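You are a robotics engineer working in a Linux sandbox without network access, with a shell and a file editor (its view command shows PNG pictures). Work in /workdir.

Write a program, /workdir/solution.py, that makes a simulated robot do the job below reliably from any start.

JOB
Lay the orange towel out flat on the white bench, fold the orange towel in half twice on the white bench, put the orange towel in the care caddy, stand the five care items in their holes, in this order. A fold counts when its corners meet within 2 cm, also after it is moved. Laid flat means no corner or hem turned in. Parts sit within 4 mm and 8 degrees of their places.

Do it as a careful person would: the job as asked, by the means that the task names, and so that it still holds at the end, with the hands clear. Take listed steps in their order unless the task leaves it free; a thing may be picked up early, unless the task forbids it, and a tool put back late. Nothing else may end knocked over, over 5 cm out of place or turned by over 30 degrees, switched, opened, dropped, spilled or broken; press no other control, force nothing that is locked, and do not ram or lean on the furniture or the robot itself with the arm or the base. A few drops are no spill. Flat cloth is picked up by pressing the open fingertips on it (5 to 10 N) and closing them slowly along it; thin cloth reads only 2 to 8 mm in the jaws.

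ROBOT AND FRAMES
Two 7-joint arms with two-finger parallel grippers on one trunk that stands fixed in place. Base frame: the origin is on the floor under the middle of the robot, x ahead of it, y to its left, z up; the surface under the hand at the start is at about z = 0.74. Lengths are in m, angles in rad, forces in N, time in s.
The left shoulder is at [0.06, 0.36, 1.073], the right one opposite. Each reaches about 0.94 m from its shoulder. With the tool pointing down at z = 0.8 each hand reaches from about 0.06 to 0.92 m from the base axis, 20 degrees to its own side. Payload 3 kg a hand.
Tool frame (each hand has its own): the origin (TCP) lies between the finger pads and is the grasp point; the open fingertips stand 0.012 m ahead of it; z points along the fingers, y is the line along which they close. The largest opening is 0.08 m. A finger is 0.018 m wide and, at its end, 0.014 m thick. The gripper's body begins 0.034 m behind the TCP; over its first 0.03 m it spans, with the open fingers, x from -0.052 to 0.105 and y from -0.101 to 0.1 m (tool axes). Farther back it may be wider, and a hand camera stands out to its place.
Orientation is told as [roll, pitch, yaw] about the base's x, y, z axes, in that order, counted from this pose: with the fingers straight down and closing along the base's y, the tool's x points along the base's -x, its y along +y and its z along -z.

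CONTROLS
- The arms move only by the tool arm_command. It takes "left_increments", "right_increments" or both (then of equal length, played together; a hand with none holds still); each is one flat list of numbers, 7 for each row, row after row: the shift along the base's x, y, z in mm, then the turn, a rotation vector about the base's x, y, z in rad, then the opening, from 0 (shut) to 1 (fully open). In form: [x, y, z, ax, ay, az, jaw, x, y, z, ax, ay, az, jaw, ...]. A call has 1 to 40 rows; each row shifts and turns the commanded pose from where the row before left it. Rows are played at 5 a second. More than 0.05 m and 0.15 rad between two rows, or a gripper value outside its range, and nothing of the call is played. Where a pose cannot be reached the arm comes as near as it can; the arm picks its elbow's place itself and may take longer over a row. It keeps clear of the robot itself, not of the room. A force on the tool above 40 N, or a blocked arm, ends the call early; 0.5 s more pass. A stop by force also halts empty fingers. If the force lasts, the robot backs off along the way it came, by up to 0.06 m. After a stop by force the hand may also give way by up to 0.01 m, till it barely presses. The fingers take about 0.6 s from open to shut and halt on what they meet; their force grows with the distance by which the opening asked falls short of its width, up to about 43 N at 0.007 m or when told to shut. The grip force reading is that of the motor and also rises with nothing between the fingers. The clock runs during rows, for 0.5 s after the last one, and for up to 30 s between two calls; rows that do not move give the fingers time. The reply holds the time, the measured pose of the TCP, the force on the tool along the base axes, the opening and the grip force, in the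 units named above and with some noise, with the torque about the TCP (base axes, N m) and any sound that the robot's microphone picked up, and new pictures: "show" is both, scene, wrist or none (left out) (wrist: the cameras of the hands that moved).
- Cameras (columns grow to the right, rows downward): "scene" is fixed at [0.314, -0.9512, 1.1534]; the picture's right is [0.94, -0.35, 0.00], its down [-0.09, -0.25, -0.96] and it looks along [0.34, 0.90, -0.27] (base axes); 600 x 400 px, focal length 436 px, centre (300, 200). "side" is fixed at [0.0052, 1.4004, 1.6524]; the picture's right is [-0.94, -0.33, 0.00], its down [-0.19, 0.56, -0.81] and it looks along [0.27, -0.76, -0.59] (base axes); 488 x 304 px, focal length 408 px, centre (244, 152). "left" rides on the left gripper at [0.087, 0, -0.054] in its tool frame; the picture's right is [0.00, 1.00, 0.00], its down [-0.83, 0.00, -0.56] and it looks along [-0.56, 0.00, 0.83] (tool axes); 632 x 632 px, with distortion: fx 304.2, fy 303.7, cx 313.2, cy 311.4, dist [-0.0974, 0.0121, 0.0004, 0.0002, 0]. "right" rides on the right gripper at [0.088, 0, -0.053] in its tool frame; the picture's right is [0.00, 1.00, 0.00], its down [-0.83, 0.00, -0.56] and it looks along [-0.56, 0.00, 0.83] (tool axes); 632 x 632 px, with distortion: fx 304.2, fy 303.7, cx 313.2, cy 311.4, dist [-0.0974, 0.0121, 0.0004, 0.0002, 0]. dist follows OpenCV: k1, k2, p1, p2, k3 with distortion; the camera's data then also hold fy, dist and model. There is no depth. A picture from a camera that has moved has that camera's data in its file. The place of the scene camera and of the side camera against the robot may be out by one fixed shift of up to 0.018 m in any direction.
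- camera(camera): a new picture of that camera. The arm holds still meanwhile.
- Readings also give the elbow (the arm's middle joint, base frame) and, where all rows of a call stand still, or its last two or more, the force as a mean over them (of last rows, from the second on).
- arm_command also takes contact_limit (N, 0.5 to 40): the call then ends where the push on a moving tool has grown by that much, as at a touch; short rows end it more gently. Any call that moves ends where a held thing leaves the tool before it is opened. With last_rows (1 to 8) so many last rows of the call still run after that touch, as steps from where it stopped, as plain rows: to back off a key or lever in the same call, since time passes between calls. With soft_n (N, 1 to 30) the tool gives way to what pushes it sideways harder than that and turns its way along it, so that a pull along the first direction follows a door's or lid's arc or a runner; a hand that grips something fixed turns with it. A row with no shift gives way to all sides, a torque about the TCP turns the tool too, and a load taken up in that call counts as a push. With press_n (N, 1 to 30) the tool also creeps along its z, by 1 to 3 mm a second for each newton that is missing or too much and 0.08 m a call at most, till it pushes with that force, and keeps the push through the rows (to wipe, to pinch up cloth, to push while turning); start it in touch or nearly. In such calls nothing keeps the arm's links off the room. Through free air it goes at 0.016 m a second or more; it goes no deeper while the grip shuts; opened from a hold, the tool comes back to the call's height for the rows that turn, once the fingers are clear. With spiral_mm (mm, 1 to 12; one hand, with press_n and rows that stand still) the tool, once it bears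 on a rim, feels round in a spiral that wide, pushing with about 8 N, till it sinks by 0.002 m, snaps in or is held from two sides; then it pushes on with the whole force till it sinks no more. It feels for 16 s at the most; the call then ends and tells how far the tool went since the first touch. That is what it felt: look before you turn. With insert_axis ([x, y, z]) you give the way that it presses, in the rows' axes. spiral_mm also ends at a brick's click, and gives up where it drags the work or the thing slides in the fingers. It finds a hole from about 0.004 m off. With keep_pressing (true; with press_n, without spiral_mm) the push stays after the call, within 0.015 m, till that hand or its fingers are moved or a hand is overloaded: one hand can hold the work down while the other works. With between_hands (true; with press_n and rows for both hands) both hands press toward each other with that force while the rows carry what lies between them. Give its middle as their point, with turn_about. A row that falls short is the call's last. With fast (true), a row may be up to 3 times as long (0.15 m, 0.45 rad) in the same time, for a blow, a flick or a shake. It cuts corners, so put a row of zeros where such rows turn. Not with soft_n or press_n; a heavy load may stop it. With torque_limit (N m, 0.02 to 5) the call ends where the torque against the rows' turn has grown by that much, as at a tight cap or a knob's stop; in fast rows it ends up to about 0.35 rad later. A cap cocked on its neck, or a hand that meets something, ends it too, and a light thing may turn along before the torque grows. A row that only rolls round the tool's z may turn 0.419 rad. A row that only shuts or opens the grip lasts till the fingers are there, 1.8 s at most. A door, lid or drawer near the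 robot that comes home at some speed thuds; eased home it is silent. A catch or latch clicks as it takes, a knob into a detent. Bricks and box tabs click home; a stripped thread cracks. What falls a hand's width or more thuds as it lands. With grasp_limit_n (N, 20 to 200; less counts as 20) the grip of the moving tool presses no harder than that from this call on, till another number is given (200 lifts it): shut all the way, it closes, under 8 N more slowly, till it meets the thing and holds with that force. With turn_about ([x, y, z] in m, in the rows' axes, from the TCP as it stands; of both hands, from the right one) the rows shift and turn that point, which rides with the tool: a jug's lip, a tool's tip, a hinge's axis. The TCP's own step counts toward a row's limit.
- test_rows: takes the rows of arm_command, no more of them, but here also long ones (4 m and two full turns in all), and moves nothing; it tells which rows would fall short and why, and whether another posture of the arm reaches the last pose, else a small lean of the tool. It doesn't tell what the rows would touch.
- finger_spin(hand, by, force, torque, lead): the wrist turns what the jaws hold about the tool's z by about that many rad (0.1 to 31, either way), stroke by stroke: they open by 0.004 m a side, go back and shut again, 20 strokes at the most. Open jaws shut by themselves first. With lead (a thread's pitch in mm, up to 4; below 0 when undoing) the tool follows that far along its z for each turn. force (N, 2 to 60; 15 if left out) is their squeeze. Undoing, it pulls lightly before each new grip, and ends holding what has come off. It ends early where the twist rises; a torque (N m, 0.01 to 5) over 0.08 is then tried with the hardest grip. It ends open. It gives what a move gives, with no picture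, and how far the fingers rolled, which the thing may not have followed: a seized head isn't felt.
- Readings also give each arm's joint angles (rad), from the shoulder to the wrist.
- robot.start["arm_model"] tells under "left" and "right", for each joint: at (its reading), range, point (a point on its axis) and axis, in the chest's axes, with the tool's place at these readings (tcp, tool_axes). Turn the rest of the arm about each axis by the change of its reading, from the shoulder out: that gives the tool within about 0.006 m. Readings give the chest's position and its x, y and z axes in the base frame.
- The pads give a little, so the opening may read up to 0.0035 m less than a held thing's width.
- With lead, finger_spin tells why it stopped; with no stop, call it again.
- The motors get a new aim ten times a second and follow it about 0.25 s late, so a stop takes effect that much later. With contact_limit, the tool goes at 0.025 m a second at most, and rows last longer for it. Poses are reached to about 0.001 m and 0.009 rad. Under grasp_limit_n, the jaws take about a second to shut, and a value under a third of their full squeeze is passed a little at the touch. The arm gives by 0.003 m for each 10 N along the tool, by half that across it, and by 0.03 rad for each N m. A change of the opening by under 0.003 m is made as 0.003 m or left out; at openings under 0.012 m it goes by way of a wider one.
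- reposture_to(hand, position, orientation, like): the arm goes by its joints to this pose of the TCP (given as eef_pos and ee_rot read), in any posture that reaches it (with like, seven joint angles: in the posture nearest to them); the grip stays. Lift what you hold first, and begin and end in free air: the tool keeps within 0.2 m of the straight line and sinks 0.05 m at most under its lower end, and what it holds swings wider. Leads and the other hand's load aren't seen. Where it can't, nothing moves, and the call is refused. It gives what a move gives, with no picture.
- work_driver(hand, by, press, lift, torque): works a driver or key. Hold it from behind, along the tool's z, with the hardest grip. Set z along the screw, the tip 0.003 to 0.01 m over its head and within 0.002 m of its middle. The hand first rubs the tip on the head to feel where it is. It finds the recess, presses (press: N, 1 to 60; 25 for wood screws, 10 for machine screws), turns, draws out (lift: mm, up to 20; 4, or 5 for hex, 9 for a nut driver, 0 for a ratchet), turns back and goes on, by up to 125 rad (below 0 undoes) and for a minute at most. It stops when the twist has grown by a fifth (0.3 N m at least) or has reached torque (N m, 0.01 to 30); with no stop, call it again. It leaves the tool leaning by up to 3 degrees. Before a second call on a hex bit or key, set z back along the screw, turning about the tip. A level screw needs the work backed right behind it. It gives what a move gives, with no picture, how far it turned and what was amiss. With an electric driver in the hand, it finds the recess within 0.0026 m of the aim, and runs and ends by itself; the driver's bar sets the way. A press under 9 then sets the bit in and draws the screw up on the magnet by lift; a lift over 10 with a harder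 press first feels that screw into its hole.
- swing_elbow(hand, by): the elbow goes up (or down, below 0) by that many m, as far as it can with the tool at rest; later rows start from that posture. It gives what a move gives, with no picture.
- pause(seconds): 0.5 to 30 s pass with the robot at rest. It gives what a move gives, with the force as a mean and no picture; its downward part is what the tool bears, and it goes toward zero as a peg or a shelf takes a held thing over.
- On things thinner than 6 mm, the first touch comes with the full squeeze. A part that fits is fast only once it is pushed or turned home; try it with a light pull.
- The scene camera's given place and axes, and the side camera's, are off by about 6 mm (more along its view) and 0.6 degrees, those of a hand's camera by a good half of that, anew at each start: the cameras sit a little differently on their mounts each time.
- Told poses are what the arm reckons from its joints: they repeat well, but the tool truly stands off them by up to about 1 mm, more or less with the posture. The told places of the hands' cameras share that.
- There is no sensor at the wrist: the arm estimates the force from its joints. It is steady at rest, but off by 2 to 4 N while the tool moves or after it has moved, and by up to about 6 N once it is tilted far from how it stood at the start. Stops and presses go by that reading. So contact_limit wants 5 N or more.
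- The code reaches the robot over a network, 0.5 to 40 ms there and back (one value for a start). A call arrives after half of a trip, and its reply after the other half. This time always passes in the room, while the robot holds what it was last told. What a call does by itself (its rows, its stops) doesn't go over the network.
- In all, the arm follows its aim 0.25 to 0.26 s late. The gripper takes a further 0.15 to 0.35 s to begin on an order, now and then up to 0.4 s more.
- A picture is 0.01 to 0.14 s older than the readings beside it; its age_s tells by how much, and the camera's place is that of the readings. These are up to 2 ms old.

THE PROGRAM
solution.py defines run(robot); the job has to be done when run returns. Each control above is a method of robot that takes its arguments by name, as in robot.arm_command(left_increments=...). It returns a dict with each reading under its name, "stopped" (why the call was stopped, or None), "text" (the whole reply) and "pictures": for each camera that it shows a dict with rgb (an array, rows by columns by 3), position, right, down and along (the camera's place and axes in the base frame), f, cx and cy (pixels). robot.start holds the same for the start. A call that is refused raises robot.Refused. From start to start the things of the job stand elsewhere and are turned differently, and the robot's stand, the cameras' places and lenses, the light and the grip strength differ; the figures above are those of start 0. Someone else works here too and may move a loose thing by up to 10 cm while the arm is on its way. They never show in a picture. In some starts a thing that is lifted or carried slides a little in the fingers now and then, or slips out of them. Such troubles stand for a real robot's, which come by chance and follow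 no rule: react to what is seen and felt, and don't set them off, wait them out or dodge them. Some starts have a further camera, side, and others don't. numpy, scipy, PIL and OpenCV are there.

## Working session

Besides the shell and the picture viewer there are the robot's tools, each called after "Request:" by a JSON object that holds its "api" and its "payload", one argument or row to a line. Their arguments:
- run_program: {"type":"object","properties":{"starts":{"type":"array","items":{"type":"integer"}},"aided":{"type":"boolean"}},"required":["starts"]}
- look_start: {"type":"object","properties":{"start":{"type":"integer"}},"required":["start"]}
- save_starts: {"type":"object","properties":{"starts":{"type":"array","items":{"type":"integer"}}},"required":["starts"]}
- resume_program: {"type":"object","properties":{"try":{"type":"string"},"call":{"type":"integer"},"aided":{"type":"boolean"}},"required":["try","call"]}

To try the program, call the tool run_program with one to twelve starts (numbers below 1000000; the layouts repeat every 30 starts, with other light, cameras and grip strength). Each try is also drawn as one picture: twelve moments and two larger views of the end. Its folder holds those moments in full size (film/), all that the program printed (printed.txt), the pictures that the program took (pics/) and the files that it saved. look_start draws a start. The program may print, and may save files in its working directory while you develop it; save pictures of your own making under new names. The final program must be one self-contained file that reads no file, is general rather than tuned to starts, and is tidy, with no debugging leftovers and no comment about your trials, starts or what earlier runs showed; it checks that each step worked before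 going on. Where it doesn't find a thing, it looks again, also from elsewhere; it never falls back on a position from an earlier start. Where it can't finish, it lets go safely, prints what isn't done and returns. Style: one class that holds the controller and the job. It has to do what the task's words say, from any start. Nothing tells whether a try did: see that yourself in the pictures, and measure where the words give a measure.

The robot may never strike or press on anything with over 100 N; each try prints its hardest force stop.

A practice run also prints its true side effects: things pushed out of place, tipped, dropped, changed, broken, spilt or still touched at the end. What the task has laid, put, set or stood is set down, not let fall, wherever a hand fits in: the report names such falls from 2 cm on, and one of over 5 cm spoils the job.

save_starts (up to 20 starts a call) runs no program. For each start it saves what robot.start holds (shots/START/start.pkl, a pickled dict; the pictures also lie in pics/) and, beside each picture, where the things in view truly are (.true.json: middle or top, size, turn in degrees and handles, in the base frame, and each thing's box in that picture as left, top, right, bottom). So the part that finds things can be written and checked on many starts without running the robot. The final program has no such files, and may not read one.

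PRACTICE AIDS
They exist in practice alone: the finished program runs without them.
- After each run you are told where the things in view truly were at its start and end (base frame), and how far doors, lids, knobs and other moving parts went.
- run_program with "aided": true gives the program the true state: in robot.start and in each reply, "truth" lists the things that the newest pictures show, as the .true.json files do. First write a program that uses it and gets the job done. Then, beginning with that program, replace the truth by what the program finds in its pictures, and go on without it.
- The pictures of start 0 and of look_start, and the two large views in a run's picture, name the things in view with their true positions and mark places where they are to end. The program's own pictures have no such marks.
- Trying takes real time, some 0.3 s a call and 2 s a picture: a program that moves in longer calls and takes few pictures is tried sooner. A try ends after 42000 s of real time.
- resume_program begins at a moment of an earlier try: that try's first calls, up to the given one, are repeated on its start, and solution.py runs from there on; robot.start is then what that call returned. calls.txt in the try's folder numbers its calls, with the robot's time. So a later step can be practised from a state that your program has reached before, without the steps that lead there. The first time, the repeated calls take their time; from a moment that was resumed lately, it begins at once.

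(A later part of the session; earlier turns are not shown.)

```bash
cd /workdir/dev; cat p5_items.py; cat hooks.py
```

```text
    # ------------------------------------------------------------------ the care items in pictures

    @staticmethod
    def ring(width, square, centre=(0.0, 0.0), length=None):
        """Points round a circle or a rectangle, with their outward normals: rows of x, y, nx, ny."""
        if not square:
            normals = toward(np.arange(32) * np.pi / 16).T
            return np.c_[centre + normals * width / 2, normals]
        half = np.array([length or width, width]) / 2
        normals = np.repeat([[1.0, 0.0], [0.0, 1.0], [-1.0, 0.0], [0.0, -1.0]], 8, axis=0)
        sideways = np.abs(normals[:, ::-1]) * np.tile(np.linspace(-0.8, 0.8, 8), 4)[:, None]
        return np.c_[centre + (normals + sideways) * half, normals]

    def fit_edges(self, picture, shape, z, xy, reach, angles):
        """Lays a shape's edges on those in the picture, within `reach` of xy: place, angle and how well they agree."""
        cell = 0.0005
        low = np.asarray(xy) - (np.linalg.norm(shape[:, :2], axis=1).max() + reach + 0.012)
        view = np.log(self.top_down(picture, low, 2 * np.asarray(xy) - low, z, cell=cell).astype(np.float32) + 12)

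        def best(blur, xy, reach, step, angles):
            slopes = np.stack(np.gradient(cv2.GaussianBlur(view, (0, 0), blur), axis=(0, 1)), -1) * blur
            shifts = np.arange(-reach, reach + step / 2, step)
            places = xy + np.stack(np.meshgrid(shifts, shifts), -1).reshape(-1, 2)
            found = []
            for angle in angles:
                turn = np.array([toward(angle), perp(toward(angle))])
                cells = np.rint((places[:, None] + shape[:, :2] @ turn - low) / cell).astype(int)
                across = np.einsum("pkcn,kn->pkc", slopes[cells[..., 0], cells[..., 1]], shape[:, 2:] @ turn)
                strength = np.linalg.norm(across, axis=2)
                scores = (strength / (strength + 0.05)).mean(1)
                found.append((scores.max(), angle, places[scores.argmax()]))
            return max(found, key=lambda one: one[0])

        _, angle, xy = best(2.5, xy, reach, 0.001, angles)
        spacing = angles[1] - angles[0] if len(angles) > 1 else 0.0
        score, angle, xy = best(1.3, xy, 0.001, 0.00025, np.unique(angle + spacing * np.linspace(-0.8, 0.8, 9)))
        return xy, angle, score

    def hole(self, item):
        return self.caddy_point(HOLE_ALONG, item.hole[0])

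    def on_rack(self, point):
        offset, along = point[:2] - self.caddy_point(HOLE_ALONG, 0), self.caddy["along"]
        return abs(offset @ along) < 0.04 and abs(cross(along, offset)) < CADDY_SIZE[1] / 2 + 0.005

    def find_rack(self, picture):
        """Corrects the caddy's place by the rims of the holes and the rack's long sides."""
        near, far = np.subtract(RACK_ALONG, HOLE_ALONG)
        sides = [(x, y, 1.0, 0.0) for x in (near, far) for y in np.linspace(-0.1, 0.1, 20)]
        shape = np.vstack([self.ring(item.hole[1], item.square, (0.0, item.hole[0])) for item in ITEMS] + [sides])
        xy, angle, score = self.fit_edges(picture, shape, RACK_Z, self.caddy_point(HOLE_ALONG, 0), 0.012,
                                          heading(self.caddy["along"]) + np.linspace(-0.06, 0.06, 7))
        if score < 0.25:
            return False
        self.caddy = {"middle": xy - HOLE_ALONG * toward(angle), "along": toward(angle)}
        return True

    def coloured(self, picture, low, high):
        """The pixels, clear of the fingers, whose log(red / green), log(blue / green) and log(brightness) lie in a range."""
        tone = np.log(self.balanced(picture))
        colours = np.dstack([tone[..., 0] - tone[..., 1], tone[..., 2] - tone[..., 1], tone.max(2)])
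        match = ((colours > low) & (colours < high)).all(2)
        match[385:] = False
        return match

    def wood(self, picture):
        return self.opened(self.coloured(picture, *WOOD), 5)

    def patches(self, picture, item):
        """How much each pixel looks like the middle of the item's telltale patch, and the best sight lines to it."""
        match = self.coloured(picture, item.low, item.high).astype(np.float32)
        size = picture["f"] * item.parts[-1][2] / (picture["position"][2] - BENCH_Z - item.mark)
        likeness = cv2.GaussianBlur(match, (0, 0), size / 3) - cv2.GaussianBlur(match, (0, 0), size)
        peaks = (likeness > 0.12) & (likeness >= cv2.dilate(likeness, np.ones((11, 11))))
        if item is BRUSH:
            peaks &= cv2.distanceTransform((~self.wood(picture)).astype(np.uint8), cv2.DIST_L2, 3) < 1.2 * size
        peaks = np.argwhere(peaks)[np.argsort(-likeness[peaks])]
        lines = self.sight_lines(picture, peaks[:, ::-1]) @ picture["axes"] if len(peaks) else np.zeros((0, 3))
        spots = picture["position"] + lines * (RACK_Z + item.mark - picture["position"][2]) / lines[:, 2:]
        return likeness, [unit(line) for line in lines[spots[:, 0] > self.near_x - 0.01][:12]]

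    def has_handle(self, bristles, woods):
        """Whether two pictures show the brush's wooden handle, running from its bristles to where it can rest."""
        ways = np.array([[*np.cos(slope) * toward(angle), np.sin(slope)] for angle in np.arange(36) * np.pi / 18
                         for slope in (-np.pi / 2, -1.0, -0.5, -0.25, 0.0, 0.25, 0.5)])
        feet = bristles[2] + BRUSH.mark * ways[:, 2]
        ways = ways[(feet > BENCH_Z - 0.012) & (feet < RACK_Z + 0.022)]
        points = bristles + ways[:, None] * np.linspace(0.025, 0.05, 6)[:, None]
        shares = [wood[tuple(self.pixels(picture, points).T[::-1])].mean(0) for picture, wood in woods]
        return bool((np.sort(shares, axis=0)[-2] > 0.8).any())

    def locate(self, item, pictures):
        """The place of the item's telltale patch, where sight lines from two pictures meet; or None."""
        seen = [(picture, *self.patches(picture, item)) for picture in pictures]
        found = []
        for (first, _, lines), (second, _, others) in combinations(seen, 2):
            for a, b in product(lines, others):
                s, t = np.linalg.lstsq(np.c_[a, -b], second["position"] - first["position"], rcond=None)[0]
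                ends = first["position"] + s * a, second["position"] + t * b
                point = np.mean(ends, axis=0)
                if (dist(*ends) < 0.006 and BENCH_Z - 0.012 < point[2] < RACK_Z + item.mark + 0.01
                        and point[0] > self.near_x - 0.03 and point[1] > self.right_y - 0.03):
                    votes = sorted(likeness[tuple(self.pixels(picture, point)[::-1])] for picture, likeness, _ in seen)
                    found.append((sum(votes[-3:]), point))
        points = [point for score, point in sorted(found, key=lambda one: -one[0]) if score > (0.4 if item is BRUSH else 0.7)]
        if item is BRUSH:       # much else is black too, and the bristles hardly show against the rack
            woods = [(picture, self.wood(picture)) for picture in pictures]
            points = (p for p in [np.r_[self.hole(item), FLOOR_Z + item.mark]] + points if self.has_handle(p, woods))
        return next(iter(points), None)

    def find_items(self):
        """The caddy and every item that can be found, looking from more places while one is missing."""
        self.park("right")
        pictures, places = [], {}
        views = ((0.2, 0.6), (0.13, 0.74), (0.22, 0.84), (0.3, 0.66), (0.12, 0.5), (0.16, 0.98), (0.4, 0.8), (0.15, 0.33))
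        for dx, dy in views:
            pictures.append(self.look_down("left", (self.near_x + dx, self.right_y + dy), 0.4))
            if len(pictures) == 1 and not self.find_rack(pictures[0]):
                self.look_for_caddy()
            if len(pictures) >= 3:
                found = {item: self.locate(item, pictures) for item in ITEMS if item not in places}
                places.update({item: point for item, point in found.items() if point is not None})
                if len(places) == len(ITEMS):
                    break
        return places

    def in_hole(self, item, mark):
        return dist(mark[:2], self.hole(item)) < 0.015 and -0.02 < mark[2] - item.mark - FLOOR_Z < 0.011

    @staticmethod
    def top_of(item, mark):
        """The top of an item if it stands: on the bench, on the stock board or on something higher."""
        foot = mark[2] - item.mark + 0.002
        return np.r_[mark[:2], (foot if foot > BOARD_Z + 0.007 else np.clip(foot, BENCH_Z, BOARD_Z)) + item.parts[-1][1]]

    def look_over(self, hand, point, yaw):
        """A picture from straight above a point, at about that yaw if the hand needn't lean for it."""
        camera = np.array([point[0], point[1], max(point[2] + 0.13, 0.95)])
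        goals = []
        for turn in np.linspace(-2.0, 2.0, 9):
            tcp = camera.copy()
            for _ in range(4):
                goal = self.aloft(hand, tcp, tcp[2], yaw + turn)
                tcp += camera - goal[:3] - axes_of(goal) @ CAMERA
            goals.append((np.linalg.norm(goal[3:5]) + 0.05 * abs(turn), goal))
        self.travel(hand, min(goals, key=lambda pair: pair[0])[1])
        return self.snap(hand)

    def look_at_item(self, hand, item, mark, yaw):
        """A close look: whether the item stands, the place of its top and its angle; None if it is not there."""
        top, (_, height, width) = self.top_of(item, mark), item.parts[-1]
        picture = self.look_over(hand, top, yaw)
        lines = self.patches(picture, item)[1]
        spots = [picture["position"] + line * (mark[2] - picture["position"][2]) / line[2] for line in lines]
        mark = next((spot for spot in spots if dist(spot, mark) < 0.025), mark)
        readings = []
        if mark[2] > BENCH_Z + item.mark - 0.018:
            angles = np.arange(18) * np.pi / 36 if item.square else [0.0]
            xy, angle, score = self.fit_edges(picture, self.ring(width, item.square), top[2] - 0.001, mark[:2], 0.011, angles)
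            readings.append((score, True, np.r_[xy, top[2]], angle))
        if mark[2] < BENCH_Z + item.mark - 0.004 or self.on_rack(mark):
            patch = height / 2 if len(item.parts) == 1 else height - 0.007
            z = max(mark[2] + 0.002 - (width / 2 if item.square else 0.0), BENCH_Z + width / 2)
            shape = np.vstack([self.ring(w, True, ((a + b) / 2 - patch, 0.0), b - a) for a, b, w in item.parts])
            xy, angle, score = self.fit_edges(picture, shape, z + (width / 2 if item.square else 0.0), mark[:2], 0.011,
                                              np.arange(72) * np.pi / 36)
            readings.append((score, False, np.r_[xy + (height - patch) * toward(angle), z], angle))
        score, *reading = max(readings, key=lambda one: one[0])
        return reading if score > 0.45 else None

    # ------------------------------------------------------------------ handling the care items

    def obstacles(self, places, but):
        """Points on the caddy's rim, on the rack's edge and on the other items."""
        rim = self.ring(CADDY_SIZE[1], True, length=CADDY_SIZE[0])[:, :2]
        rim = np.vstack([rim, rim * 1.25]).clip(-np.divide(CADDY_SIZE, 2), np.divide(CADDY_SIZE, 2))
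        points = [[*self.caddy_point(*p), BENCH_Z + CADDY_HEIGHT] for p in rim]
        points += [[*self.caddy_point(RACK_ALONG[0], y), RACK_Z] for y in np.linspace(-0.11, 0.11, 12)]
        for item, mark in places.items():
            if item is not but:
                foot = min(self.top_of(item, mark)[2] - item.parts[-1][1], mark[2] - item.mark + 0.018)
                points += [[*p, foot + top] for _, top, width in item.parts
                           for p in self.ring(width, False, mark[:2])[::4, :2]]
        return np.array(points)

    @staticmethod
    def clearance(at, opening, points):
        """Room between points and the fingers, body and camera of a hand."""
        x, y, z = ((points - at[:3]) @ axes_of(at)).T
        fingers = np.max([np.abs(x) - 0.012, np.abs(y) - opening / 2 - 0.016 - 1.5 * np.maximum(-z - 0.008, 0), z - TIP], 0)
        body = np.max([-0.052 - x, x - 0.105, np.abs(y) - 0.1, z + 0.034], 0)
        return float(np.minimum(fingers, body).min())

    def hand_for(self, item, point):
        """The hand that can stand upright at the point; if both can, one that also gets to the item's hole."""
        def slack(hand, xy):
            return 0.245 - abs(self.stretch(hand, xy, point[2]) - 0.46)

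        return max(HANDS, key=lambda h: (slack(h, point) > 0, slack(h, self.hole(item)) > 0, h == "left", slack(h, point)))

    def grasp_pose(self, hand, item, top, places, angle=None):
        """The upright grasp with the most room round it, and that room. `angle` is that of a square item's sides."""
        middle = self.middle_yaw(hand, top)
        yaws = np.arange(-16, 16) * np.pi / 8 if angle is None else angle + np.arange(-5, 6) * np.pi / 2
        points = self.obstacles(places, item)
        grasps = [pose(top, top[2] - item.grip, yaw) for yaw in yaws if abs(yaw - middle) < 2.4]
        rooms = [self.clearance(at, item.parts[-1][2] + 0.024, points) for at in grasps]
        return max(zip(grasps, rooms), key=lambda pair: min(pair[1], 0.01) - 0.001 * abs(pair[0][5] - middle))

    def holds(self, hand, item):
        return self.jaw[hand] == 0 and any(abs(self.width(hand) - width) < 0.006 for _, _, width in item.parts)

    def release(self, hand):
        """Opens the fingers a little and draws them straight back."""
        self.set_jaws([hand], min(self.width(hand) + 0.014, OPEN))
        at = self.here(hand)
        back = at - np.r_[0.04 * axes_of(at)[:, 2], 0, 0, 0]
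        self.go(hand, back, back + [0, 0, 0.06, 0, 0, 0], step=0.02)

    def close_on(self, hand, item, at):
        """Goes in along the fingers, grips and lifts; False if the hand met something or holds nothing."""
        before = at - np.r_[0.03 * axes_of(at)[:, 2], 0, 0, 0]
        if self.go(hand, before + [0, 0, 0.02, 0, 0, 0], before, step=0.025):
            if not self.go(hand, at, step=0.004, contact_limit=7):      # the fingertips may have met what it lies on
                self.go(hand, self.raised(hand, 0.004))
            if dist(self.here(hand)[:3], at[:3]) < 0.012:
                self.set_jaws([hand], 0.0)
        if self.holds(hand, item):
            self.go(hand, self.raised(hand, 0.035), step=0.012)
        if not self.holds(hand, item):
            self.release(hand)
        return self.holds(hand, item)

    def set_down(self, hand, foot, tilt=0.0):
        """Stands the held item, whose foot is that far under the TCP, on the free bench right of the caddy."""
        wide = hand == "right" and tilt != 0
        xy = np.array([self.near_x + 0.2, self.wall_y() - 0.25] if wide else [self.near_x + 0.1, self.wall_y() - 0.08])
        yaw = self.azimuth(hand, xy) - SIDE[hand] * np.pi / 2
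        self.travel(hand, pose(xy, 0.87 + foot, yaw), 0.87 + foot)
        self.go(hand, *[tilted(xy, z + foot, yaw, tilt) for z in (0.85, BENCH_Z + 0.02)], step=0.03)
        self.go(hand, self.raised(hand, -0.04), step=0.005, contact_limit=6)
        self.release(hand)

    def set_upright(self, item, top, angle, places):
        """Takes a lying item near its top and stands it on the bench; one that is hemmed in is first carried out."""
        height, points, options = item.parts[-1][1], self.obstacles(places, item), []
        z = max(top[2] + 0.003, BENCH_Z + 0.017)
        # from its top, the side that the camera is on, the lean of the fingers, and whether the item is turned upright
        grasps = [(0.009, -1, 0.65, True)] + [(0.009, 1, lean, True) for lean in (0.3, 0.0) if height > 0.077]
        grasps += [(back, side, 0.0, False) for back in (0.012, 0.04, height - 0.012) for side in (-1, 1)]
        for hand, (back, side, lean, turned) in product(HANDS, grasps):
            spot = top[:2] - back * toward(angle)
            middle = self.middle_yaw(hand, spot)
            at = tilted(spot, z, middle + wrap(heading(-side * toward(angle)) - middle), side * lean)
            opening = max(w for a, b, w in item.parts if a - 0.015 < height - back < b + 0.015) + 0.016
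            room = self.clearance(at, opening, points)
            if (room > -0.004 and abs(at[5] - middle) < 2.6
                    and 0.215 < self.stretch(hand, spot, z, at[3:5] @ toward(self.azimuth(hand, spot))) < 0.7):
                end = (height - back, side * (lean - np.pi / 2)) if turned else (0.02, 0.0)
                options.append((min(room, 0.006) + 0.003 * lean + 0.004 * turned, hand, at, opening, end))
        for _, hand, at, opening, end in sorted(options, key=lambda option: -option[0])[:2]:
            self.park(OTHER[hand], far=True)
            self.jaw[hand] = opening
            if self.travel(hand, at + [0, 0, 0.14, 0, 0, 0], 0.93) and self.close_on(hand, item, at):
                self.set_down(hand, *end)
                return

    def insert(self, hand, item):
        """Carries the held item to the rack and lowers it into its hole; False if it doesn't get it in.

        Where the foot meets the rim it is lifted and tried a little aside: dragged, it would tilt or shift the caddy.
        """
        foot = item.parts[-1][1] - item.grip

        def over(xy, z):
            return self.aloft(hand, xy, z + foot, heading(self.caddy["along"]) - SIDE[hand] * np.pi / 2)

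        self.travel(hand, over(self.caddy_point(0.065, -SIDE[hand] * 0.075), 0.85), 0.85 + foot)
        if not (self.holds(hand, item) and self.find_rack(self.snap(hand))):
            return False
        self.go(hand, over(self.hole(item), 0.85), step=0.025)
        level = RACK_Z + 0.012
        offsets = [(0.0015 * row, 0.0017 * (column + row % 2 / 2)) for row in range(-2, 3) for column in range(-3, 4)]
        for along, across in sorted(offsets, key=lambda offset: np.hypot(1.3 * offset[0], offset[1]))[:23]:
            spot = self.caddy_point(HOLE_ALONG + along, item.hole[0] + across)
            self.go(hand, over(spot, level + 0.004), step=0.025, rest=1)
            if not self.holds(hand, item):
                return False
            self.go(hand, over(spot, FLOOR_Z - 0.004), step=0.003, contact_limit=6)
            level = self.here(hand)[2] - foot
            if level < RACK_Z - 0.008:
                self.play({hand: [[0] * 7] * 10}, press_n=8)
                self.release(hand)
                return True
            self.go(hand, self.raised(hand, 0.004))
        return False

    def stand(self, item, places):
        """One go at an item; True if it was felt to sink into its hole."""
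        top = self.top_of(item, places[item])
        hand = self.hand_for(item, top)
        self.park(OTHER[hand], far=True)
        self.jaw[hand] = item.parts[-1][2] + 0.024
        reading = self.look_at_item(hand, item, places[item], self.grasp_pose(hand, item, top, places)[0][5])
        if reading is None:
            return False
        stands, top, angle = reading
        if not stands:
            self.set_upright(item, top, angle, places)
        elif self.close_on(hand, item, self.grasp_pose(hand, item, top, places, angle if item.square else None)[0]):
            if self.stretch(hand, self.hole(item), top[2]) < 0.705 and self.insert(hand, item):
                return True
            if self.holds(hand, item):
                self.set_down(hand, item.parts[-1][1] - item.grip)
            else:
                self.release(hand)
        return False

    def stand_items(self):
        """Stands the items in their holes and checks after each where they all are."""
        tries, seated = dict.fromkeys(ITEMS, 0), dict.fromkeys(ITEMS, False)
        while True:
            places = self.find_items()
            left = [item for item in ITEMS if not (seated[item] and item in places and self.in_hole(item, places[item]))]
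            if not left:
                return
            tops = {item: self.top_of(item, places[item]) for item in left if item in places and tries[item] < 6}
            if not tops:
                raise RuntimeError("not in its hole: " + ", ".join(item.name for item in left))
            roomy = [item for item, top in tops.items()
                     if self.grasp_pose(self.hand_for(item, top), item, top, places)[1] > 0.003]
            item = (roomy or list(tops))[0]
            tries[item] += 1
            seated[item] = self.stand(item, places)



# ======== development wrapper ========
import pickle, time, sys, traceback
np.set_printoptions(precision=3, suppress=True, linewidth=200)
LOG = open('log.txt', 'w')
def log(*a): print(*a, file=LOG, flush=True)
def short(v):
    if isinstance(v, Item): return v.name.split()[0]
        if 'rgb' in v: return '<pic>'
        if 'fault' in v: return 'tip%s a%.0f f%.1f l%.3f/%.3f' % (v['point'], v['angle'], v['fault'], *v['lengths'])
        return '{' + ', '.join('%s: %s' % (short(k), short(x)) for k, x in v.items()) + '}'
    if isinstance(v, np.ndarray): return str(v) if v.size < 13 else '<%s>' % (v.shape,)
    if isinstance(v, (list, tuple)): return '(' + ', '.join(short(x) for x in v) + ')'
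    if isinstance(v, float): return '%.4f' % v
    return str(v)
class Dev(CaddyJob):
    n = 0; calls = 0; truth = None; t0 = time.time()
    def __init__(self, robot):
        if 'arm_model' not in robot.start:
            robot.start['arm_model'] = {h: {'point': [[0.06, 0.36 * SIDE[h], 0]] * 2} for h in HANDS}
        CaddyJob.__init__(self, robot)
        if 'MEM' in globals() and robot.start['time_s'] > 1:
            self.__dict__.update({k: v for k, v in pickle.loads(MEM).items() if k not in ('jaw', 'n', 'calls')})
            self.calls = CALLS
            self.jaw = {h: 0.0 if self.width(h) < 0.012 else min(self.width(h), OPEN) for h in HANDS}
    def view(self, cam, name):
        p = self.call('camera', camera=cam)['pictures'][cam]; self.n += 1
        cv2.imwrite('my_%03d_%s_%s.png' % (self.n, cam, name), p['rgb'][:, :, ::-1]); t = self.thing('orange towel')
        log('   VIEW', self.n, '#%d' % self.calls, cam, name, t and (t['own_corners'], t['lies_open']))
    def call(self, control, **a):
        r = CaddyJob.call(self, control, **a); self.calls += 1; s = self.state
        if r.get('truth'): self.truth = r['truth']
        if control != 'camera':
            hs = [h for h in HANDS if h + '_increments' in a or a.get('hand') == h] or HANDS
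            opt = {k: v for k, v in a.items() if 'increments' not in k}
            log('      #%d t=%.1f' % (self.calls, s['time_s']), *['%s%s F%s w%.4f g%.0f' % (h[0], self.here(h), s[h + '_force'], self.width(h), s[h + '_gripper_force']) for h in hs], opt or '', 'Q', *[np.round(s[h + '_joint angles'], 2) for h in hs])
            ex = [l for l in r['text'].split('\n') if l.strip() and not l.startswith(('time_s', 'left_', 'right_', 'chest ', 'left joints allow', 'right joints allow', 'stops so far'))]
            if ex: log('      TEXT', ex)
        return r
    def find_items(self):
        places = CaddyJob.find_items(self); T = {x['name']: x for x in (self.truth or []) if 'centre' in x}
        log('ERRS', *['%s%s' % (i.name[:4], (1000 * (p - [*T[i.name]['centre'][:2], T[i.name]['foot_top_z'][0] + i.mark])).round(0).astype(int) if i.name in T else p) for i, p in places.items()], 'CADDY', 'care caddy' in T and (1000 * (self.caddy['middle'] - T['care caddy']['centre'][:2])).round(1))
        return places
    def thing(self, name):
        l = [x for x in (self.truth or []) if x['name'] == name]
        return l[-1] if l else None
    def snap(self, hand):
        p = CaddyJob.snap(self, hand); self.n += 1; f = sys._getframe(1)
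        while f.f_code.co_name in ('look_down', 'w', 'look_at_towel', 'limited', '<listcomp>', '<genexpr>', 'look_over'): f = f.f_back
        q = dict(p); q['rgb'] = cv2.imencode('.png', p['rgb'])[1]
        pickle.dump(dict(pic=q, truth=self.truth, hand=hand, poses={h: self.here(h) for h in HANDS}, widths={h: self.width(h) for h in HANDS},
                         mem={k: v for k, v in self.__dict__.items() if k not in ('robot', 'state', 'truth')}), open('my_%03d_%s_%s.pkl' % (self.n, hand[0], f.f_code.co_name), 'wb'))
        t = self.thing('orange towel')
        log('   PIC', self.n, '#%d' % self.calls, hand, f.f_code.co_name, t and (t['own_corners'], t['lies_open']))
        return p
def traced(name):
    fn = getattr(CaddyJob, name)
    def w(self, *a, **k):
        quiet = name in QUIET
        if not quiet: log('>', name, *[short(x) for x in a if not (isinstance(x, dict) and len(x) > 2 and isinstance(next(iter(x)), Item))], short(k) if k else '')
        r = fn(self, *a, **k)
        log('<', name, short(r), *(['w=%.4f' % self.width(a[0])] if name == 'pinch' else []), *([] if quiet else ['t=%.0f #%d real=%.0f' % (self.state['time_s'], self.calls, time.time() - self.t0)]))
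        return r
    setattr(Dev, name, w)
QUIET = 'near_hem end_now hem_middle hem_line lies_on_top fit_edges next_corner best_hem lies_flat calibrate find_bench find_caddy'.split()
for _n in QUIET + 'stand insert set_upright set_down close_on take_lowest lowest_point open_out spread take take_fold smooth fold_lengthwise fold_across stow straighten inspect lift_packet slide_to_edge take_end take_middle take_diagonal lay_flat'.split() + globals().get('MORE', []):
    if hasattr(CaddyJob, _n): traced(_n)
def run(robot):
    job = Dev(robot)
    try:
        globals().get('experiment', Dev.run)(job)
    except Exception:
        log(traceback.format_exc()); print(traceback.format_exc().strip().split('\n')[-1])
    log('END', short({k: v for k, v in job.__dict__.items() if k in ('mount', 'near_x', 'right_y', 'caddy')}))
def tstate(job, name, cam='right'):
    if cam: job.call('camera', camera=cam)
    t = job.thing('orange towel')
    if not t: return
    T = np.array(t['own_corners']); job.T0 = getattr(job, 'T0', None)
    if name == 'flat':
        job.T0 = [np.argmax(T[:, :2] @ d) for d in ([-1, 1], [-1, -1], [1, -1], [1, 1])]
    T = T[job.T0 or [0, 1, 2, 3]]; m = lambda a, b: '%s=%.0f' % ((1000 * (T[a] - T[b])).round().astype(int), 1000 * dist(T[a], T[b]))
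    log('STATE', name, 'L', m(0, 3), 'R', m(1, 2), 'in', m(1, 0), 'out', m(2, 3), 'z', (1000 * (T[:, 2] - .741)).round().astype(int), 'w %.1f %.1f' % (1000 * job.width('left'), 1000 * job.width('right')), '|', T[:, :2].ravel())
```

```bash
cd /workdir/dev; cat p2_towel.py
```

```text
    # ------------------------------------------------------------------ the towel in pictures

    def orange(self, image):
        """The largest patch that has the towel's colour."""
        red, green, blue = cv2.GaussianBlur(image.astype(np.float32) + 4, (0, 0), 0.7).transpose(2, 0, 1)
        return self.largest(self.opened((red > 1.25 * green) & (red > 1.55 * blue) & (green > 0.9 * blue), 3))

    def outline(self, picture, around=None, radius=1.0, z=BENCH_Z + 0.002):
        """The towel's outline on the bench as points a millimetre apart, counterclockwise; or None."""
        low = np.array([self.near_x + 0.003, self.right_y + 0.003])
        high = np.array([self.near_x + 0.77, self.caddy["middle"][1] + 0.1])
        if around is not None:
            low, high = np.maximum(low, around - radius), np.minimum(high, around + radius)
        if (high - low).min() < 0.01:
            return None
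        cloth = self.orange(self.top_down(picture, low, high, z))
        if cloth.sum() < 400:
            return None
        contours = cv2.findContours(cloth.astype(np.uint8), cv2.RETR_EXTERNAL, cv2.CHAIN_APPROX_NONE)[0]
        points = gaussian_filter1d(low + PIXEL * max(contours, key=len)[:, 0, ::-1], 1.5, axis=0, mode="wrap")
        points = np.vstack([points, points[:1]])
        run = np.r_[0, np.cumsum(np.linalg.norm(np.diff(points, axis=0), axis=1))]
        marks = np.arange(0, run[-1], 0.001)
        points = np.c_[np.interp(marks, run, points[:, 0]), np.interp(marks, run, points[:, 1])]
        return points if self.area(points) > 0 else points[::-1]

    @staticmethod
    def area(outline):
        return cross(outline, np.roll(outline, -1, 0)).sum() / 2

    @staticmethod
    def tip_at(outline, index, stretch=slice(6, 38)):
        """Describes the outline at a vertex: the two edges that meet there, and how much like a bare corner it is."""
        edges = []
        for way in (1, -1):
            points = outline[(index + way * np.arange(400)) % len(outline)]
            middle = points[stretch].mean(0)
            direction = np.linalg.svd(points[stretch] - middle, full_matrices=False)[2][0]
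            direction *= np.sign(direction @ (middle - points[0]))
            length = 20
            while length < 390 and np.abs(cross(points[5:length + 5] - points[5], unit(
                    points[length + 4] - points[5]))).max() < 0.0018 + 2e-5 * length:
                length += 3
            edges.append((middle, direction, length / 1000))
        (m1, d1, l1), (m2, d2, l2) = edges
        angle = np.degrees(np.arccos(np.clip(d1 @ d2, -1, 1)))
        apex = m1 + d1 * cross(m2 - m1, d2) / cross(d1, d2) if 40 < angle < 140 else outline[index]
        blunt = np.linalg.norm(outline - apex, axis=1).min()
        fault = abs(angle - 90) / 8 + max(blunt - 0.003, 0) / 0.002 + max(0.06 - min(l1, l2), 0) / 0.02
        return {"index": index, "point": apex if blunt < 0.007 else outline[index], "blunt": blunt, "angle": angle,
                "apex": apex, "edges": (d1, d2), "lengths": (l1, l2), "inward": unit(d1 + d2), "fault": fault,
                "clean": blunt < 0.009 and abs(angle - 90) < 11}

    def tips(self, outline):
        """All places where the outline turns sharply outward."""
        ahead, behind = np.roll(outline, -16, 0) - outline, outline - np.roll(outline, 16, 0)
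        turn = np.arctan2(cross(behind, ahead), (behind * ahead).sum(1))
        peak = np.max([np.roll(turn, k) for k in range(-18, 19)], axis=0)
        return [self.tip_at(outline, i) for i in np.flatnonzero((turn >= peak) & (turn > 0.6))]

    def corners(self, outline):
        """The corners of a roughly rectangular outline: near left, near right, far right, far left."""
        angle = wrap(np.radians(cv2.minAreaRect((outline / PIXEL).astype(np.float32))[2]), np.pi / 2)
        diagonals = [toward(angle + turn) for turn in (np.pi - 0.6, np.pi + 0.6, -0.6, 0.6)]
        return [self.tip_at(outline, np.argmax(outline @ diagonal), slice(18, 70)) for diagonal in diagonals]

    def look_at_towel(self):
        """The whole outline from above, looking from other places if it isn't seen."""
        near, left = self.place_for_towel()
        middle = np.array([near + 0.13, left - 0.2])
        for shift in ((0.0, 0.0), (0.12, 0.0), (-0.05, 0.15)):
            outline = self.outline(self.look_down("right", middle + shift, 0.48))
            if outline is not None:
                return outline
        raise RuntimeError("the towel was not found")

    def place_for_towel(self):
        """Where the near hem and the left edge of the flat towel go: on the bench, and in easy reach of both hands."""
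        left = self.wall_y() - 0.032
        near = self.near_x + 0.03
        while dist((near + FLAP, left - TOWEL_LONG + FROM_CORNER), self.shoulder["right"][:2]) < ELBOW_ROOM:
            near += 0.005
        return near, left

    def openness(self, outline):
        return self.area(outline) / (TOWEL_LONG * TOWEL_SHORT)

    def lies_flat(self, outline, slack=1.0):
        """Whether the outline is the towel's whole rectangle, with no corner or hem turned in."""
        corners = self.corners(outline)
        points = np.array([corner["point"] for corner in corners])
        sides = np.linalg.norm(np.roll(points, -1, 0) - points, axis=1) - [TOWEL_LONG, TOWEL_SHORT] * 2
        return (np.abs(sides).max() < 0.012 * slack and self.openness(outline) > 0.995 - 0.012 * slack
                and all(c["blunt"] < 0.008 * slack and abs(c["angle"] - 90) < 8 * slack for c in corners))

    def near_hem(self, outline):
        """The ends of the near long hem, one for each hand, if the towel is open enough to be taken by it."""
        ends = dict(zip(HANDS, self.corners(outline)))
        if self.openness(outline) > 0.75 and dist(ends["left"]["point"], ends["right"]["point"]) > TOWEL_LONG - 0.09:
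            if all(self.grip_at(h, ends[h], ends[OTHER[h]]["point"]) for h in HANDS):
                return ends
        return None

    def next_corner(self, outline, anchor):
        """The tip at the other end of the long hem that runs from the anchor, or None."""
        best, best_score = None, -np.inf
        for tip in self.tips(outline):
            offset = anchor - tip["point"]
            aim = tip["edges"][int(offset[0] > 0)] @ unit(offset)
            if (60 < tip["angle"] < 150 and TOWEL_SHORT + 0.015 < np.linalg.norm(offset) < TOWEL_LONG + 0.01
                    and abs(offset[0]) > 0.12 and aim > np.cos(0.45 if tip["angle"] < 115 else 0.3)
                    and self.grip_at("right", tip, anchor)):
                score = 10 * offset[1] - min(tip["fault"], 3)
                if score > best_score:
                    best, best_score = tip, score
        return best

    @staticmethod
    def notch(outline, tip, anchor):
        """Where another hem crosses the one from the tip to the anchor, and the ways that the two go on; or None."""
        way = 1 if tip["point"][0] > anchor[0] else -1
        points = outline[(tip["index"] + way * np.arange(260)) % len(outline)]
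        ahead, behind = points[32:] - points[16:-16], points[16:-16] - points[:-32]
        turn = way * np.arctan2(cross(behind, ahead), (behind * ahead).sum(1))
        k = np.argmin(turn)
        return (points[k + 16], unit(behind[k]), -unit(ahead[k])) if turn[k] < -0.5 else None

    def hem_line(self, picture, start, direction):
        """How plainly a hem shows as a thin dark line on the cloth, from near a point on, in about that direction."""
        low, cell = start - 0.09, 0.0005
        view = self.top_down(picture, low, start + 0.09, BENCH_Z + 0.003, cell=cell)
        shade = np.log(view[..., 0].astype(np.float32) + 4)
        dark = cv2.GaussianBlur(shade, (0, 0), 4) - cv2.GaussianBlur(shade, (0, 0), 1.2)
        dark *= cv2.distanceTransform(self.orange(view).astype(np.uint8), cv2.DIST_L2, 3) > 10
        best = 0.0
        for turn, shift in product(np.arange(-0.4, 0.4, 0.025), np.arange(-0.008, 0.008, cell)):
            line = start + shift * perp(direction) + np.outer(np.arange(0.01, 0.05, 0.001), toward(heading(direction) + turn))
            rows, columns = np.rint((line - low) / cell).astype(int).T
            best = max(best, np.percentile(dark[rows, columns], 30))
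        return best

    def lies_on_top(self, outline, tip, anchor):
        """Whether the hem from the tip to the anchor runs over the layer that crosses it, not under it."""
        notch = self.notch(outline, tip, anchor)
        if notch is None:
            return True
        point, own, crossing = notch
        picture = self.look_down("right", point - 0.035 * unit(own + crossing), 0.17)
        return self.hem_line(picture, point, own) > self.hem_line(picture, point, crossing)

    # ------------------------------------------------------------------ handling cloth

    def holds_cloth(self, hand):
        return self.jaw[hand] == 0 and 0.0012 < self.width(hand) < 0.015

    def grip_at(self, hand, tip, partner=None):
        """How a hand can pinch a tip, or None: the spot, the line that the jaws close on, and the way into the cloth.

        A corner is taken by the hem that runs to the partner if there is room, a narrow tip by its middle.
        """
        grips = [(tip["point"] + 0.02 * tip["inward"], tip["inward"], tip["inward"])]
        if tip["angle"] > 68:
            merits = tip["lengths"] if partner is None else [edge @ (partner - tip["point"]) for edge in tip["edges"]]
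            first = int(np.argmax(merits))
            grips = []
            for along, sign in ((tip["edges"][first], 1), (tip["edges"][1 - first], -1)):
                inside = perp(along) * np.sign(perp(along) @ tip["inward"])
                grips += [(tip["point"] + (FROM_CORNER + more) * along + FROM_HEM * inside, sign * along, inside)
                          for more in (0.0, 0.008, 0.016, 0.024)]
        return next((grip for grip in grips if self.can_pinch(hand, grip)), None)

    def can_pinch(self, hand, grip):
        """Whether the hand gets there, with both fingers on the bench and clear of the caddy."""
        spot, along, _ = grip
        for side in (-1, 1):
            finger = spot + side * (PINCH_GAP / 2 + 0.018) * perp(along)
            offset = finger - self.caddy["middle"]
            local = np.abs([offset @ self.caddy["along"], cross(self.caddy["along"], offset)])
            if (local < np.divide(CADDY_SIZE, 2) + 0.018).all():
                return False
        return self.reaches(hand, spot) and spot[0] > self.near_x + 0.01 and spot[1] > self.right_y + 0.005

    def facing(self, hand, xy, along):
        """The yaw at which the hem in a hand's jaws runs that way."""
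        middle = self.middle_yaw(hand, xy)
        return self.allowed_yaw(hand, xy, middle + wrap(heading(along) + self.twist[hand] - middle))

    def hover(self, hand, grip):
        spot, along, _ = grip
        self.twist[hand] = 0.0 if abs(wrap(heading(along) - self.middle_yaw(hand, spot))) < 1.9 else np.pi
        self.jaw[hand] = PINCH_GAP
        return self.travel(hand, self.aloft(hand, spot, BENCH_Z + 0.1, self.facing(hand, spot, along)), BENCH_Z + 0.15)

    def press(self, hands, layers=1):
        """Lowers the fingertips from just over the cloth until each hand presses with 5 to 10 N."""
        idle = {h: self.state[h + "_force"][2] for h in hands}
        drops = {h: self.here(h)[2] - (BENCH_Z + TIP + LAYER * layers - 0.0005) for h in hands}
        for count in (6, 2, 2, 2):
            if not self.play({h: [[0, 0, -1000 * drops[h] / count, 0, 0, 0, self.jaw[h]]] * count
                              + [[0] * 6 + [self.jaw[h]]] * 2 for h in hands}):
                return
            missing = {h: 7.5 - (self.state[h + "_force"][2] - idle[h]) for h in hands}
            if all(abs(force) < 2.5 for force in missing.values()):
                return
            drops = {h: min(force, 7.0) * GIVE for h, force in missing.items()}

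    def pinch(self, grips, layers=1):
        """Presses the open fingertips on the cloth, closes them slowly along it and lifts it a little."""
        hands = list(grips)
        self.jaw.update(dict.fromkeys(hands, PINCH_GAP))
        if self.move({h: [pose(grip[0], BENCH_Z + z, self.here(h)[5]) for z in (0.055, TIP + 0.012)]
                      for h, grip in grips.items()}, step=0.02, rest=1):
            self.press(hands, layers)
            self.play({h: [[0] * 6 + [gap] for gap in np.linspace(PINCH_GAP, 0.008, 4)[1:]] for h in hands})
            self.set_jaws(hands, 0.0)
            self.move({h: [self.raised(h, 0.016)] for h in hands}, step=0.01, rest=1)
        self.let_go([h for h in hands if not self.holds_cloth(h)])

    def let_go(self, hands):
        if hands:
            self.set_jaws(hands, 0.045)
            self.move({h: [self.aloft(h, self.here(h), self.here(h)[2] + 0.08, self.here(h)[5])] for h in hands}, step=0.03)

    def take(self, tips, partner=None):
        """Pinches the cloth at a tip for each hand, after a close look to see that the tips are still there."""
        grips = {h: self.grip_at(h, tip, tips[OTHER[h]]["point"] if len(tips) > 1 else partner) for h, tip in tips.items()}
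        if not (all(grips.values()) and all(self.hover(h, grips[h]) for h in tips)):
            return False
        for deeper in (0.0, 0.004, 0.01, 0.018):
            now = {}
            for hand, tip in tips.items():
                if not self.holds_cloth(hand):
                    outline = self.outline(self.snap(hand), tip["point"], 0.08)
                    if outline is None or np.linalg.norm(outline - tip["point"], axis=1).min() > 0.03:
                        return False
                    shifts = [seen["point"] - tip["point"] for seen in self.tips(outline)
                              if dist(seen["point"], tip["point"]) < 0.02 and seen["inward"] @ tip["inward"] > 0.95
                              and max(seen["fault"], tip["fault"]) < 3]
                    spot, along, inside = grips[hand]
                    inward = deeper * inside if tip["clean"] else (deeper + 0.008) * tip["inward"]
                    now[hand] = (spot + sum(shifts[:1]) + inward, along, inside)
            if not all(self.can_pinch(h, grip) for h, grip in now.items()):
                return False
            self.pinch(now)
            if all(self.holds_cloth(h) for h in tips):
                return True
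        return False

    def shake(self, hands):
        """Shakes the hanging towel out, so that bent hems and corners fall straight, and lets it come to rest."""
        strokes = [-70, 0] + [140, 0, -140, 0] * 2 + [120, 0, -80, 0, 30] + [0] * 10
        self.play({h: [[dx, 0, 0, 0, 0, 0, 0] for dx in strokes] for h in hands}, fast=True)
        return all(self.holds_cloth(h) for h in hands)

    def put_down(self):
        """Lowers whatever cloth the hands still hold on the free part of the bench, and lets go."""
        near, left = self.place_for_towel()
        spots = {"left": (near + 0.05, left - 0.07), "right": (near + 0.05, left - 0.3)}
        holding = [h for h in HANDS if self.holds_cloth(h)]
        if any(self.here(h)[2] > BENCH_Z + 0.06 for h in holding):
            self.move({h: [self.aloft(h, spots[h], BENCH_Z + 0.04, self.here(h)[5])] for h in holding}, step=0.03)
        self.let_go([h for h in HANDS if self.jaw[h] == 0])

    # ------------------------------------------------------------------ laying the towel flat

    def hanging_spot(self):
        return np.array([0.52, min(self.wall_y() - 0.1, -0.12), 1.47])

    @staticmethod
    def level(hand, point, back=0.0, turn=0.0):
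        """A pose with the fingers nearly level and pointing across the bench, so far short of a point."""
        yaw = -SIDE[hand] * (1.3 - turn)
        return tilted(point[:2] - back * toward(yaw), point[2], yaw, 1.3)

    def lowest_line(self, picture, spot):
        """The sight line to the lowest point of the towel that hangs under a spot, or None."""
        sure = self.orange(picture["rgb"][:345])
        if sure.sum() < 150:
            return None
        red, green, blue = self.balanced(picture)[:345].transpose(2, 0, 1)      # seen edge on, the cloth is paler
        labels = cv2.connectedComponents((sure | (red > 1.04 * green) & (red > 1.2 * blue)).astype(np.uint8))[1]
        cloth = (labels == labels[sure][0]) & (cv2.distanceTransform((~sure).astype(np.uint8), cv2.DIST_L2, 3) < 60)
        lines = self.sight_lines(picture, np.argwhere(cloth)[:, ::-1]) @ picture["axes"]
        offset = spot[:2] - picture["position"][:2]
        lines *= (offset @ offset / np.maximum(lines[:, :2] @ offset, 1e-6))[:, None]
        bottom = lines[np.argmin(lines[:, 2])]
        near = lines[(np.linalg.norm(lines - bottom, axis=1) < 0.03) & (lines[:, 2] < bottom[2] + 0.015)]
        return np.r_[near[:, :2].mean(0), bottom[2]]

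    def lowest_point(self, hand):
        """Where the towel in the other hand ends, from two pictures side by side; or None."""
        spot, sights = self.hanging_spot(), []
        height = spot[2] - 0.38
        for side in (-1, 1, -1, 1):
            self.go(hand, self.level(hand, np.array([spot[0] + 0.06 * side, spot[1], height + 0.03]), 0.17),
                    rest=2 if sights else 15)
            picture = self.snap(hand)
            line = self.lowest_line(picture, spot)
            if line is None:
                height, sights = min(height + 0.1, spot[2] - 0.22), []
                continue
            sights.append((picture["position"], line))
            height = np.clip(picture["position"][2] + line[2], max(height - 0.04, spot[2] - 0.48), spot[2] - 0.22)
            if len(sights) > 1:
                (a, u), (b, v) = sights[-2:]
                ends = a + u * cross(b - a, v) / cross(u, v), b + v * cross(b - a, u) / cross(u, v)
                if dist(*ends) < 0.035 and dist(ends[0][:2], spot[:2]) < 0.15:
                    return min(ends, key=lambda end: end[2])
        return None

    def take_lowest(self, hand):
        """The other hand lets the towel hang, and this one takes its lowest corner."""
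        holder, spot = OTHER[hand], self.hanging_spot()
        self.jaw[hand], self.twist[hand] = OPEN, 0.0
        if self.here(holder)[2] < BENCH_Z + 0.3:
            self.go(holder, self.aloft(holder, self.here(holder), BENCH_Z + 0.4, self.here(holder)[5]))
        waiting = self.level(hand, spot - [0, 0, 0.33], 0.24)
        if hand == "left":                          # on a straight way there its wrist may flip over
            self.set_jaws([hand], OPEN, rest=0)
            self.reposture(hand, waiting, [0.85, -0.25, -0.1, 2.4, 1.95, 0.6, -2.25])
        for turn in (0.0, 0.8, 0.4, 0.0, 0.8):      # a corner that faces the hand broadside slips out of the jaws
            if not turn:                            # shaken just over the bench, it cannot be flung off it
                if not (self.move({holder: [self.level(holder, spot + [0.03, 0, -0.2])], hand: [waiting]})
                        and self.shake([holder])):
                    break
            if not (self.go(holder, self.level(holder, spot, turn=turn)) and self.holds_cloth(holder)):
                break
            tip = self.lowest_point(hand)
            if tip is not None and tip[2] > BENCH_Z + 0.2:
                grip = tip + [0, 0, 0.016]
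                self.go(hand, self.level(hand, grip, 0.08), self.level(hand, grip, -0.002), step=0.025)
                self.set_jaws([hand], 0.0)
                if self.holds_cloth(hand):
                    return True
                self.set_jaws([hand], OPEN)
                self.go(hand, self.level(hand, grip, 0.22))
        return False

    def hand_over(self, hand):
        """Of two hands that hold the towel one above the other, the lower goes up and the upper lets go."""
        spot, other = self.hanging_spot(), OTHER[hand]
        self.move({hand: [self.level(hand, spot - [0, 0, z], back) for z, back in ((0.2, 0.04), (0.05, 0.0))],
                   other: [self.level(other, spot - [0, 0, z], 0.14) for z in (0.05, 0.18)]})
        self.set_jaws([other], OPEN)

    def spread(self, span, hang, end, way, height=0.03):
        """Both hands lift the towel `span` apart so that it hangs by `hang`, shake it out and draw it along x.

        The left hand stops at `end`, at that height.
        """
        y = {"left": end[1], "right": end[1] - span}
        start = max(end[0] - way * (hang - height + 0.09), 0.29)
        while self.stretch("left", (start, y["left"]), BENCH_Z + hang + 0.05, 0.7) > 0.69:
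            start -= 0.005

        def carry(*points, **options):
            return self.move({h: [self.aloft(h, (x, y[h]), BENCH_Z + z, self.facing(h, (end[0], y[h]), (0, -SIDE[h])))
                                  for x, z in points] for h in HANDS}, **options)

        if self.here("left")[2] < BENCH_Z + 0.15:
            self.move({h: [self.aloft(h, self.here(h), BENCH_Z + 0.15, self.here(h)[5])] for h in HANDS})
        if not (carry((0.47, hang + 0.14)) and self.shake(HANDS)):
            return False
        carry((start, hang + 0.05), step=0.03, rest=6)
        return carry((start, hang + 0.015), (start + 0.06 * way, hang - 0.012), (end[0] - 0.02 * way, height + 0.005),
                     (end[0], height), step=0.02) and all(self.holds_cloth(h) for h in HANDS)

    def lay_by_hem(self, span, way):
        near, left = self.place_for_towel()
        end = (near + (FLAP if way < 0 else TOWEL_SHORT - FLAP), left - FROM_CORNER)
        if self.spread(span, TOWEL_SHORT - FLAP, end, way):
            self.let_go(HANDS)

    def apart(self):
        return dist(self.here("left")[:3], self.here("right")[:3])

    def take_middle(self):
        """The right hand pinches the towel far from its edges: for one that offers no tip, or lies in the caddy."""
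        outline, along, options = self.look_at_towel(), self.caddy["along"], []
        polygon = (outline[::4] / PIXEL).astype(np.float32)
        for spot in product(*(np.arange(low, high, 0.01) for low, high in zip(outline.min(0), outline.max(0)))):
            grip, offset = (np.array(spot), perp(along), None), spot - self.caddy_point(-0.03, 0)
            inside = max(abs(offset @ along), abs(cross(along, offset))) < 0.075 and self.reaches("right", spot)
            if inside or self.can_pinch("right", grip):
                options.append((cv2.pointPolygonTest(polygon, tuple(grip[0] / PIXEL), True), grip, 6 if inside else 2))
        if options:
            _, grip, layers = max(options, key=lambda option: option[0])
            self.park("left", far=True)
            if self.hover("right", grip):
                self.pinch({"right": grip}, layers)
        return self.holds_cloth("right")

    def take_diagonal(self, outline):
        """From any heap: what hangs lowest is a corner, and what hangs lowest from a corner is the opposite one."""
        middle = outline.mean(0)
        tips = [tip for tip in self.tips(outline) if self.grip_at("right", tip)]
        tips.sort(key=lambda tip: min(tip["fault"], 3) - 15 * dist(tip["point"], middle)
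                  + 5 * (dist(tip["point"], self.shoulder["right"][:2]) < ELBOW_ROOM - 0.02))
        if not (any(self.take({"right": tip}) for tip in tips[:2]) or self.take_middle()):
            return False
        if not self.take_lowest("left"):
            return False
        self.hand_over("left")
        return self.take_lowest("right")

    def take_fold(self, outline):
        """The right hand pinches the right end of the fold that the towel was laid by."""
        edge = outline[np.abs(outline[:, 1] - self.right_y - 0.04) < 0.002]
        for deeper in (0.014, 0.024) if len(edge) else ():
            grip = (edge[np.argmin(edge[:, 0])] + [deeper, 0], np.array([0.0, 1.0]), None)
            if not self.holds_cloth("right") and self.can_pinch("right", grip) and self.hover("right", grip):
                self.pinch({"right": grip})
        return self.holds_cloth("right")

    def open_out(self, outline):
        """Lays the towel by a diagonal, turning it over until a long hem from the left hand lies on top; then by that hem."""
        near, left = self.place_for_towel()
        holding, span = self.take_diagonal(outline), DIAGONAL_SPAN
        for way in (-1, 1, -1, 1):
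            end = (max(near - 0.02, self.near_x + 0.05) if way < 0 else near + 0.29, left - 0.01)
            if not (holding and self.spread(span, 0.235, end, way)):
                return
            self.let_go(["right"])
            outline, anchor = self.look_at_towel(), self.here("left")[:2]
            tip = self.next_corner(outline, anchor)
            if tip is not None and self.lies_on_top(outline, tip, anchor):
                if self.take({"right": tip}, anchor):
                    self.lay_by_hem(min(self.apart(), HEM_SPAN), 1)
                return
            if tip is not None and way < 0 and self.take_fold(outline):
                span = self.apart()
            else:
                holding, span = self.take_lowest("right"), DIAGONAL_SPAN

    def smooth(self, corners, layers=1):
        """Brushes corners down and outward with the shut fingers of the right hand, just clear of the cloth."""
        z = BENCH_Z + TIP + 0.0015 + 0.0025 * layers
        self.jaw["right"] = 0.0
        for corner in corners:
            end = corner["apex"] if corner["blunt"] < 0.025 else corner["point"]
            end = np.array([end[0], min(end[1] + 0.004 * corner["inward"][1], self.wall_y() - 0.028)])
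            start = end + 0.065 * corner["inward"]
            yaw = self.yaw_for("right", end, self.caddy["along"], 1.0)
            if self.reaches("right", end) and self.travel("right", pose(start, z + 0.012, yaw), BENCH_Z + 0.075):
                self.go("right", pose(start, z, yaw), pose(end, z, yaw), pose(end, z + 0.012, yaw), step=0.012)

    def lay_flat(self):
        """Opens the towel out and lays it by a long hem again and again until it lies flat; returns its outline."""
        relaid, way = 0, 1
        for _ in range(20):
            self.put_down()
            self.park("left")
            outline = self.look_at_towel()
            if self.lies_flat(outline, 2.5):
                self.smooth(self.corners(outline))
                outline = self.look_at_towel()
                if self.lies_flat(outline) and self.near_hem(outline):
                    return outline
            ends = self.near_hem(outline) if relaid < (9 if self.openness(outline) > 0.95 else 4) else None
            relaid = relaid + 1 if ends else 0
            if ends is None:
                self.open_out(outline)
                way = 1
            elif self.take(ends):
                clean = all(tip["clean"] for tip in ends.values())
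                way = -1 if clean and (way > 0 or self.openness(outline) > 0.97 and relaid % 3) else 1
                self.lay_by_hem(min(self.apart() + 0.015 * clean, HEM_SPAN), way)
        raise RuntimeError("the towel could not be laid flat")
```

```bash
cd /workdir/dev; cat t27.py; python3 t27.py 064 2>&1 | cut -c1-220 | head -120
```

```text
import glob,re,sys
for pat in sys.argv[1:]:
  for f in sorted(glob.glob('/workdir/runs/%s*/log.txt'%pat)):
    out=[]; ins=False
    for l in open(f):
        if l.startswith('> stand '): out.append(l.split()[2][:2]+':')
        elif not out: continue
        elif l.startswith('> insert'): ins=True; out[-1]+=l.split()[2][0].upper()
        elif l.startswith('< insert'): ins=False; out[-1]+='+' if 'True' in l else '-'
        elif l.startswith('< close_on False'): out[-1]+='miss'
        elif l.startswith('> set_upright'): out[-1]+='UP'
        elif l.startswith('> set_down'): out[-1]+='down'
        elif 'left the' in l or 'leaves' in l or 'slipped' in l: out[-1]+='(slip)'
        elif ins and l.startswith('      #'):
            if 'spiral' in l: out[-1]+='s'
            elif 'press_n' in l: out[-1]+='p'
            elif 'contact_limit' in l: out[-1]+='t'
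        elif ins and 'since the first touch' in l: out[-1]+=str([round(1000*float(v)) for v in re.search(r'touch: \[(.*?)\]',l).group(1).split(',')]).replace(' ','')
    print(f.split('/')[-2].replace('_start','/'),*out)
064/480
064/481 gr:Ltp+ mi:R(slip)- mi:UPdown mi:Lttp+ ce:down
064/482
064/483 gr: gr:UPdown su:UP
064/486 gr:Ltp+ mi:UP mi:UPdown mi: mi:UPdown mi:Ltp+ ce:down
064/490 gr:Ltp+ mi:Ltp+ ce:down
064/493 gr: gr:UPmissmiss gr:UPmissmiss gr:UPmissmiss gr:UPmissmiss gr:UPmissmiss mi:Ltp+ ce:down
064/494 gr:Ltp+ mi:Ltp+ ce: ce:UP ce:UP ce:UP ce:UPdown ce:Lttp+ su: su:Ltp+ ro:down
064/496 gr:Ltp+ mi:(slip)Ltp+ ce:down
064/498 gr:(slip)miss gr:(slip)
064/500 gr: gr:Ltp+ mi: mi:UPdown mi:UPdown mi:Ltp+ ce:Lttttp+ su:Ltp+ ro:down
064/501 gr:Ltp+ mi:Ltp+ ce:down
```

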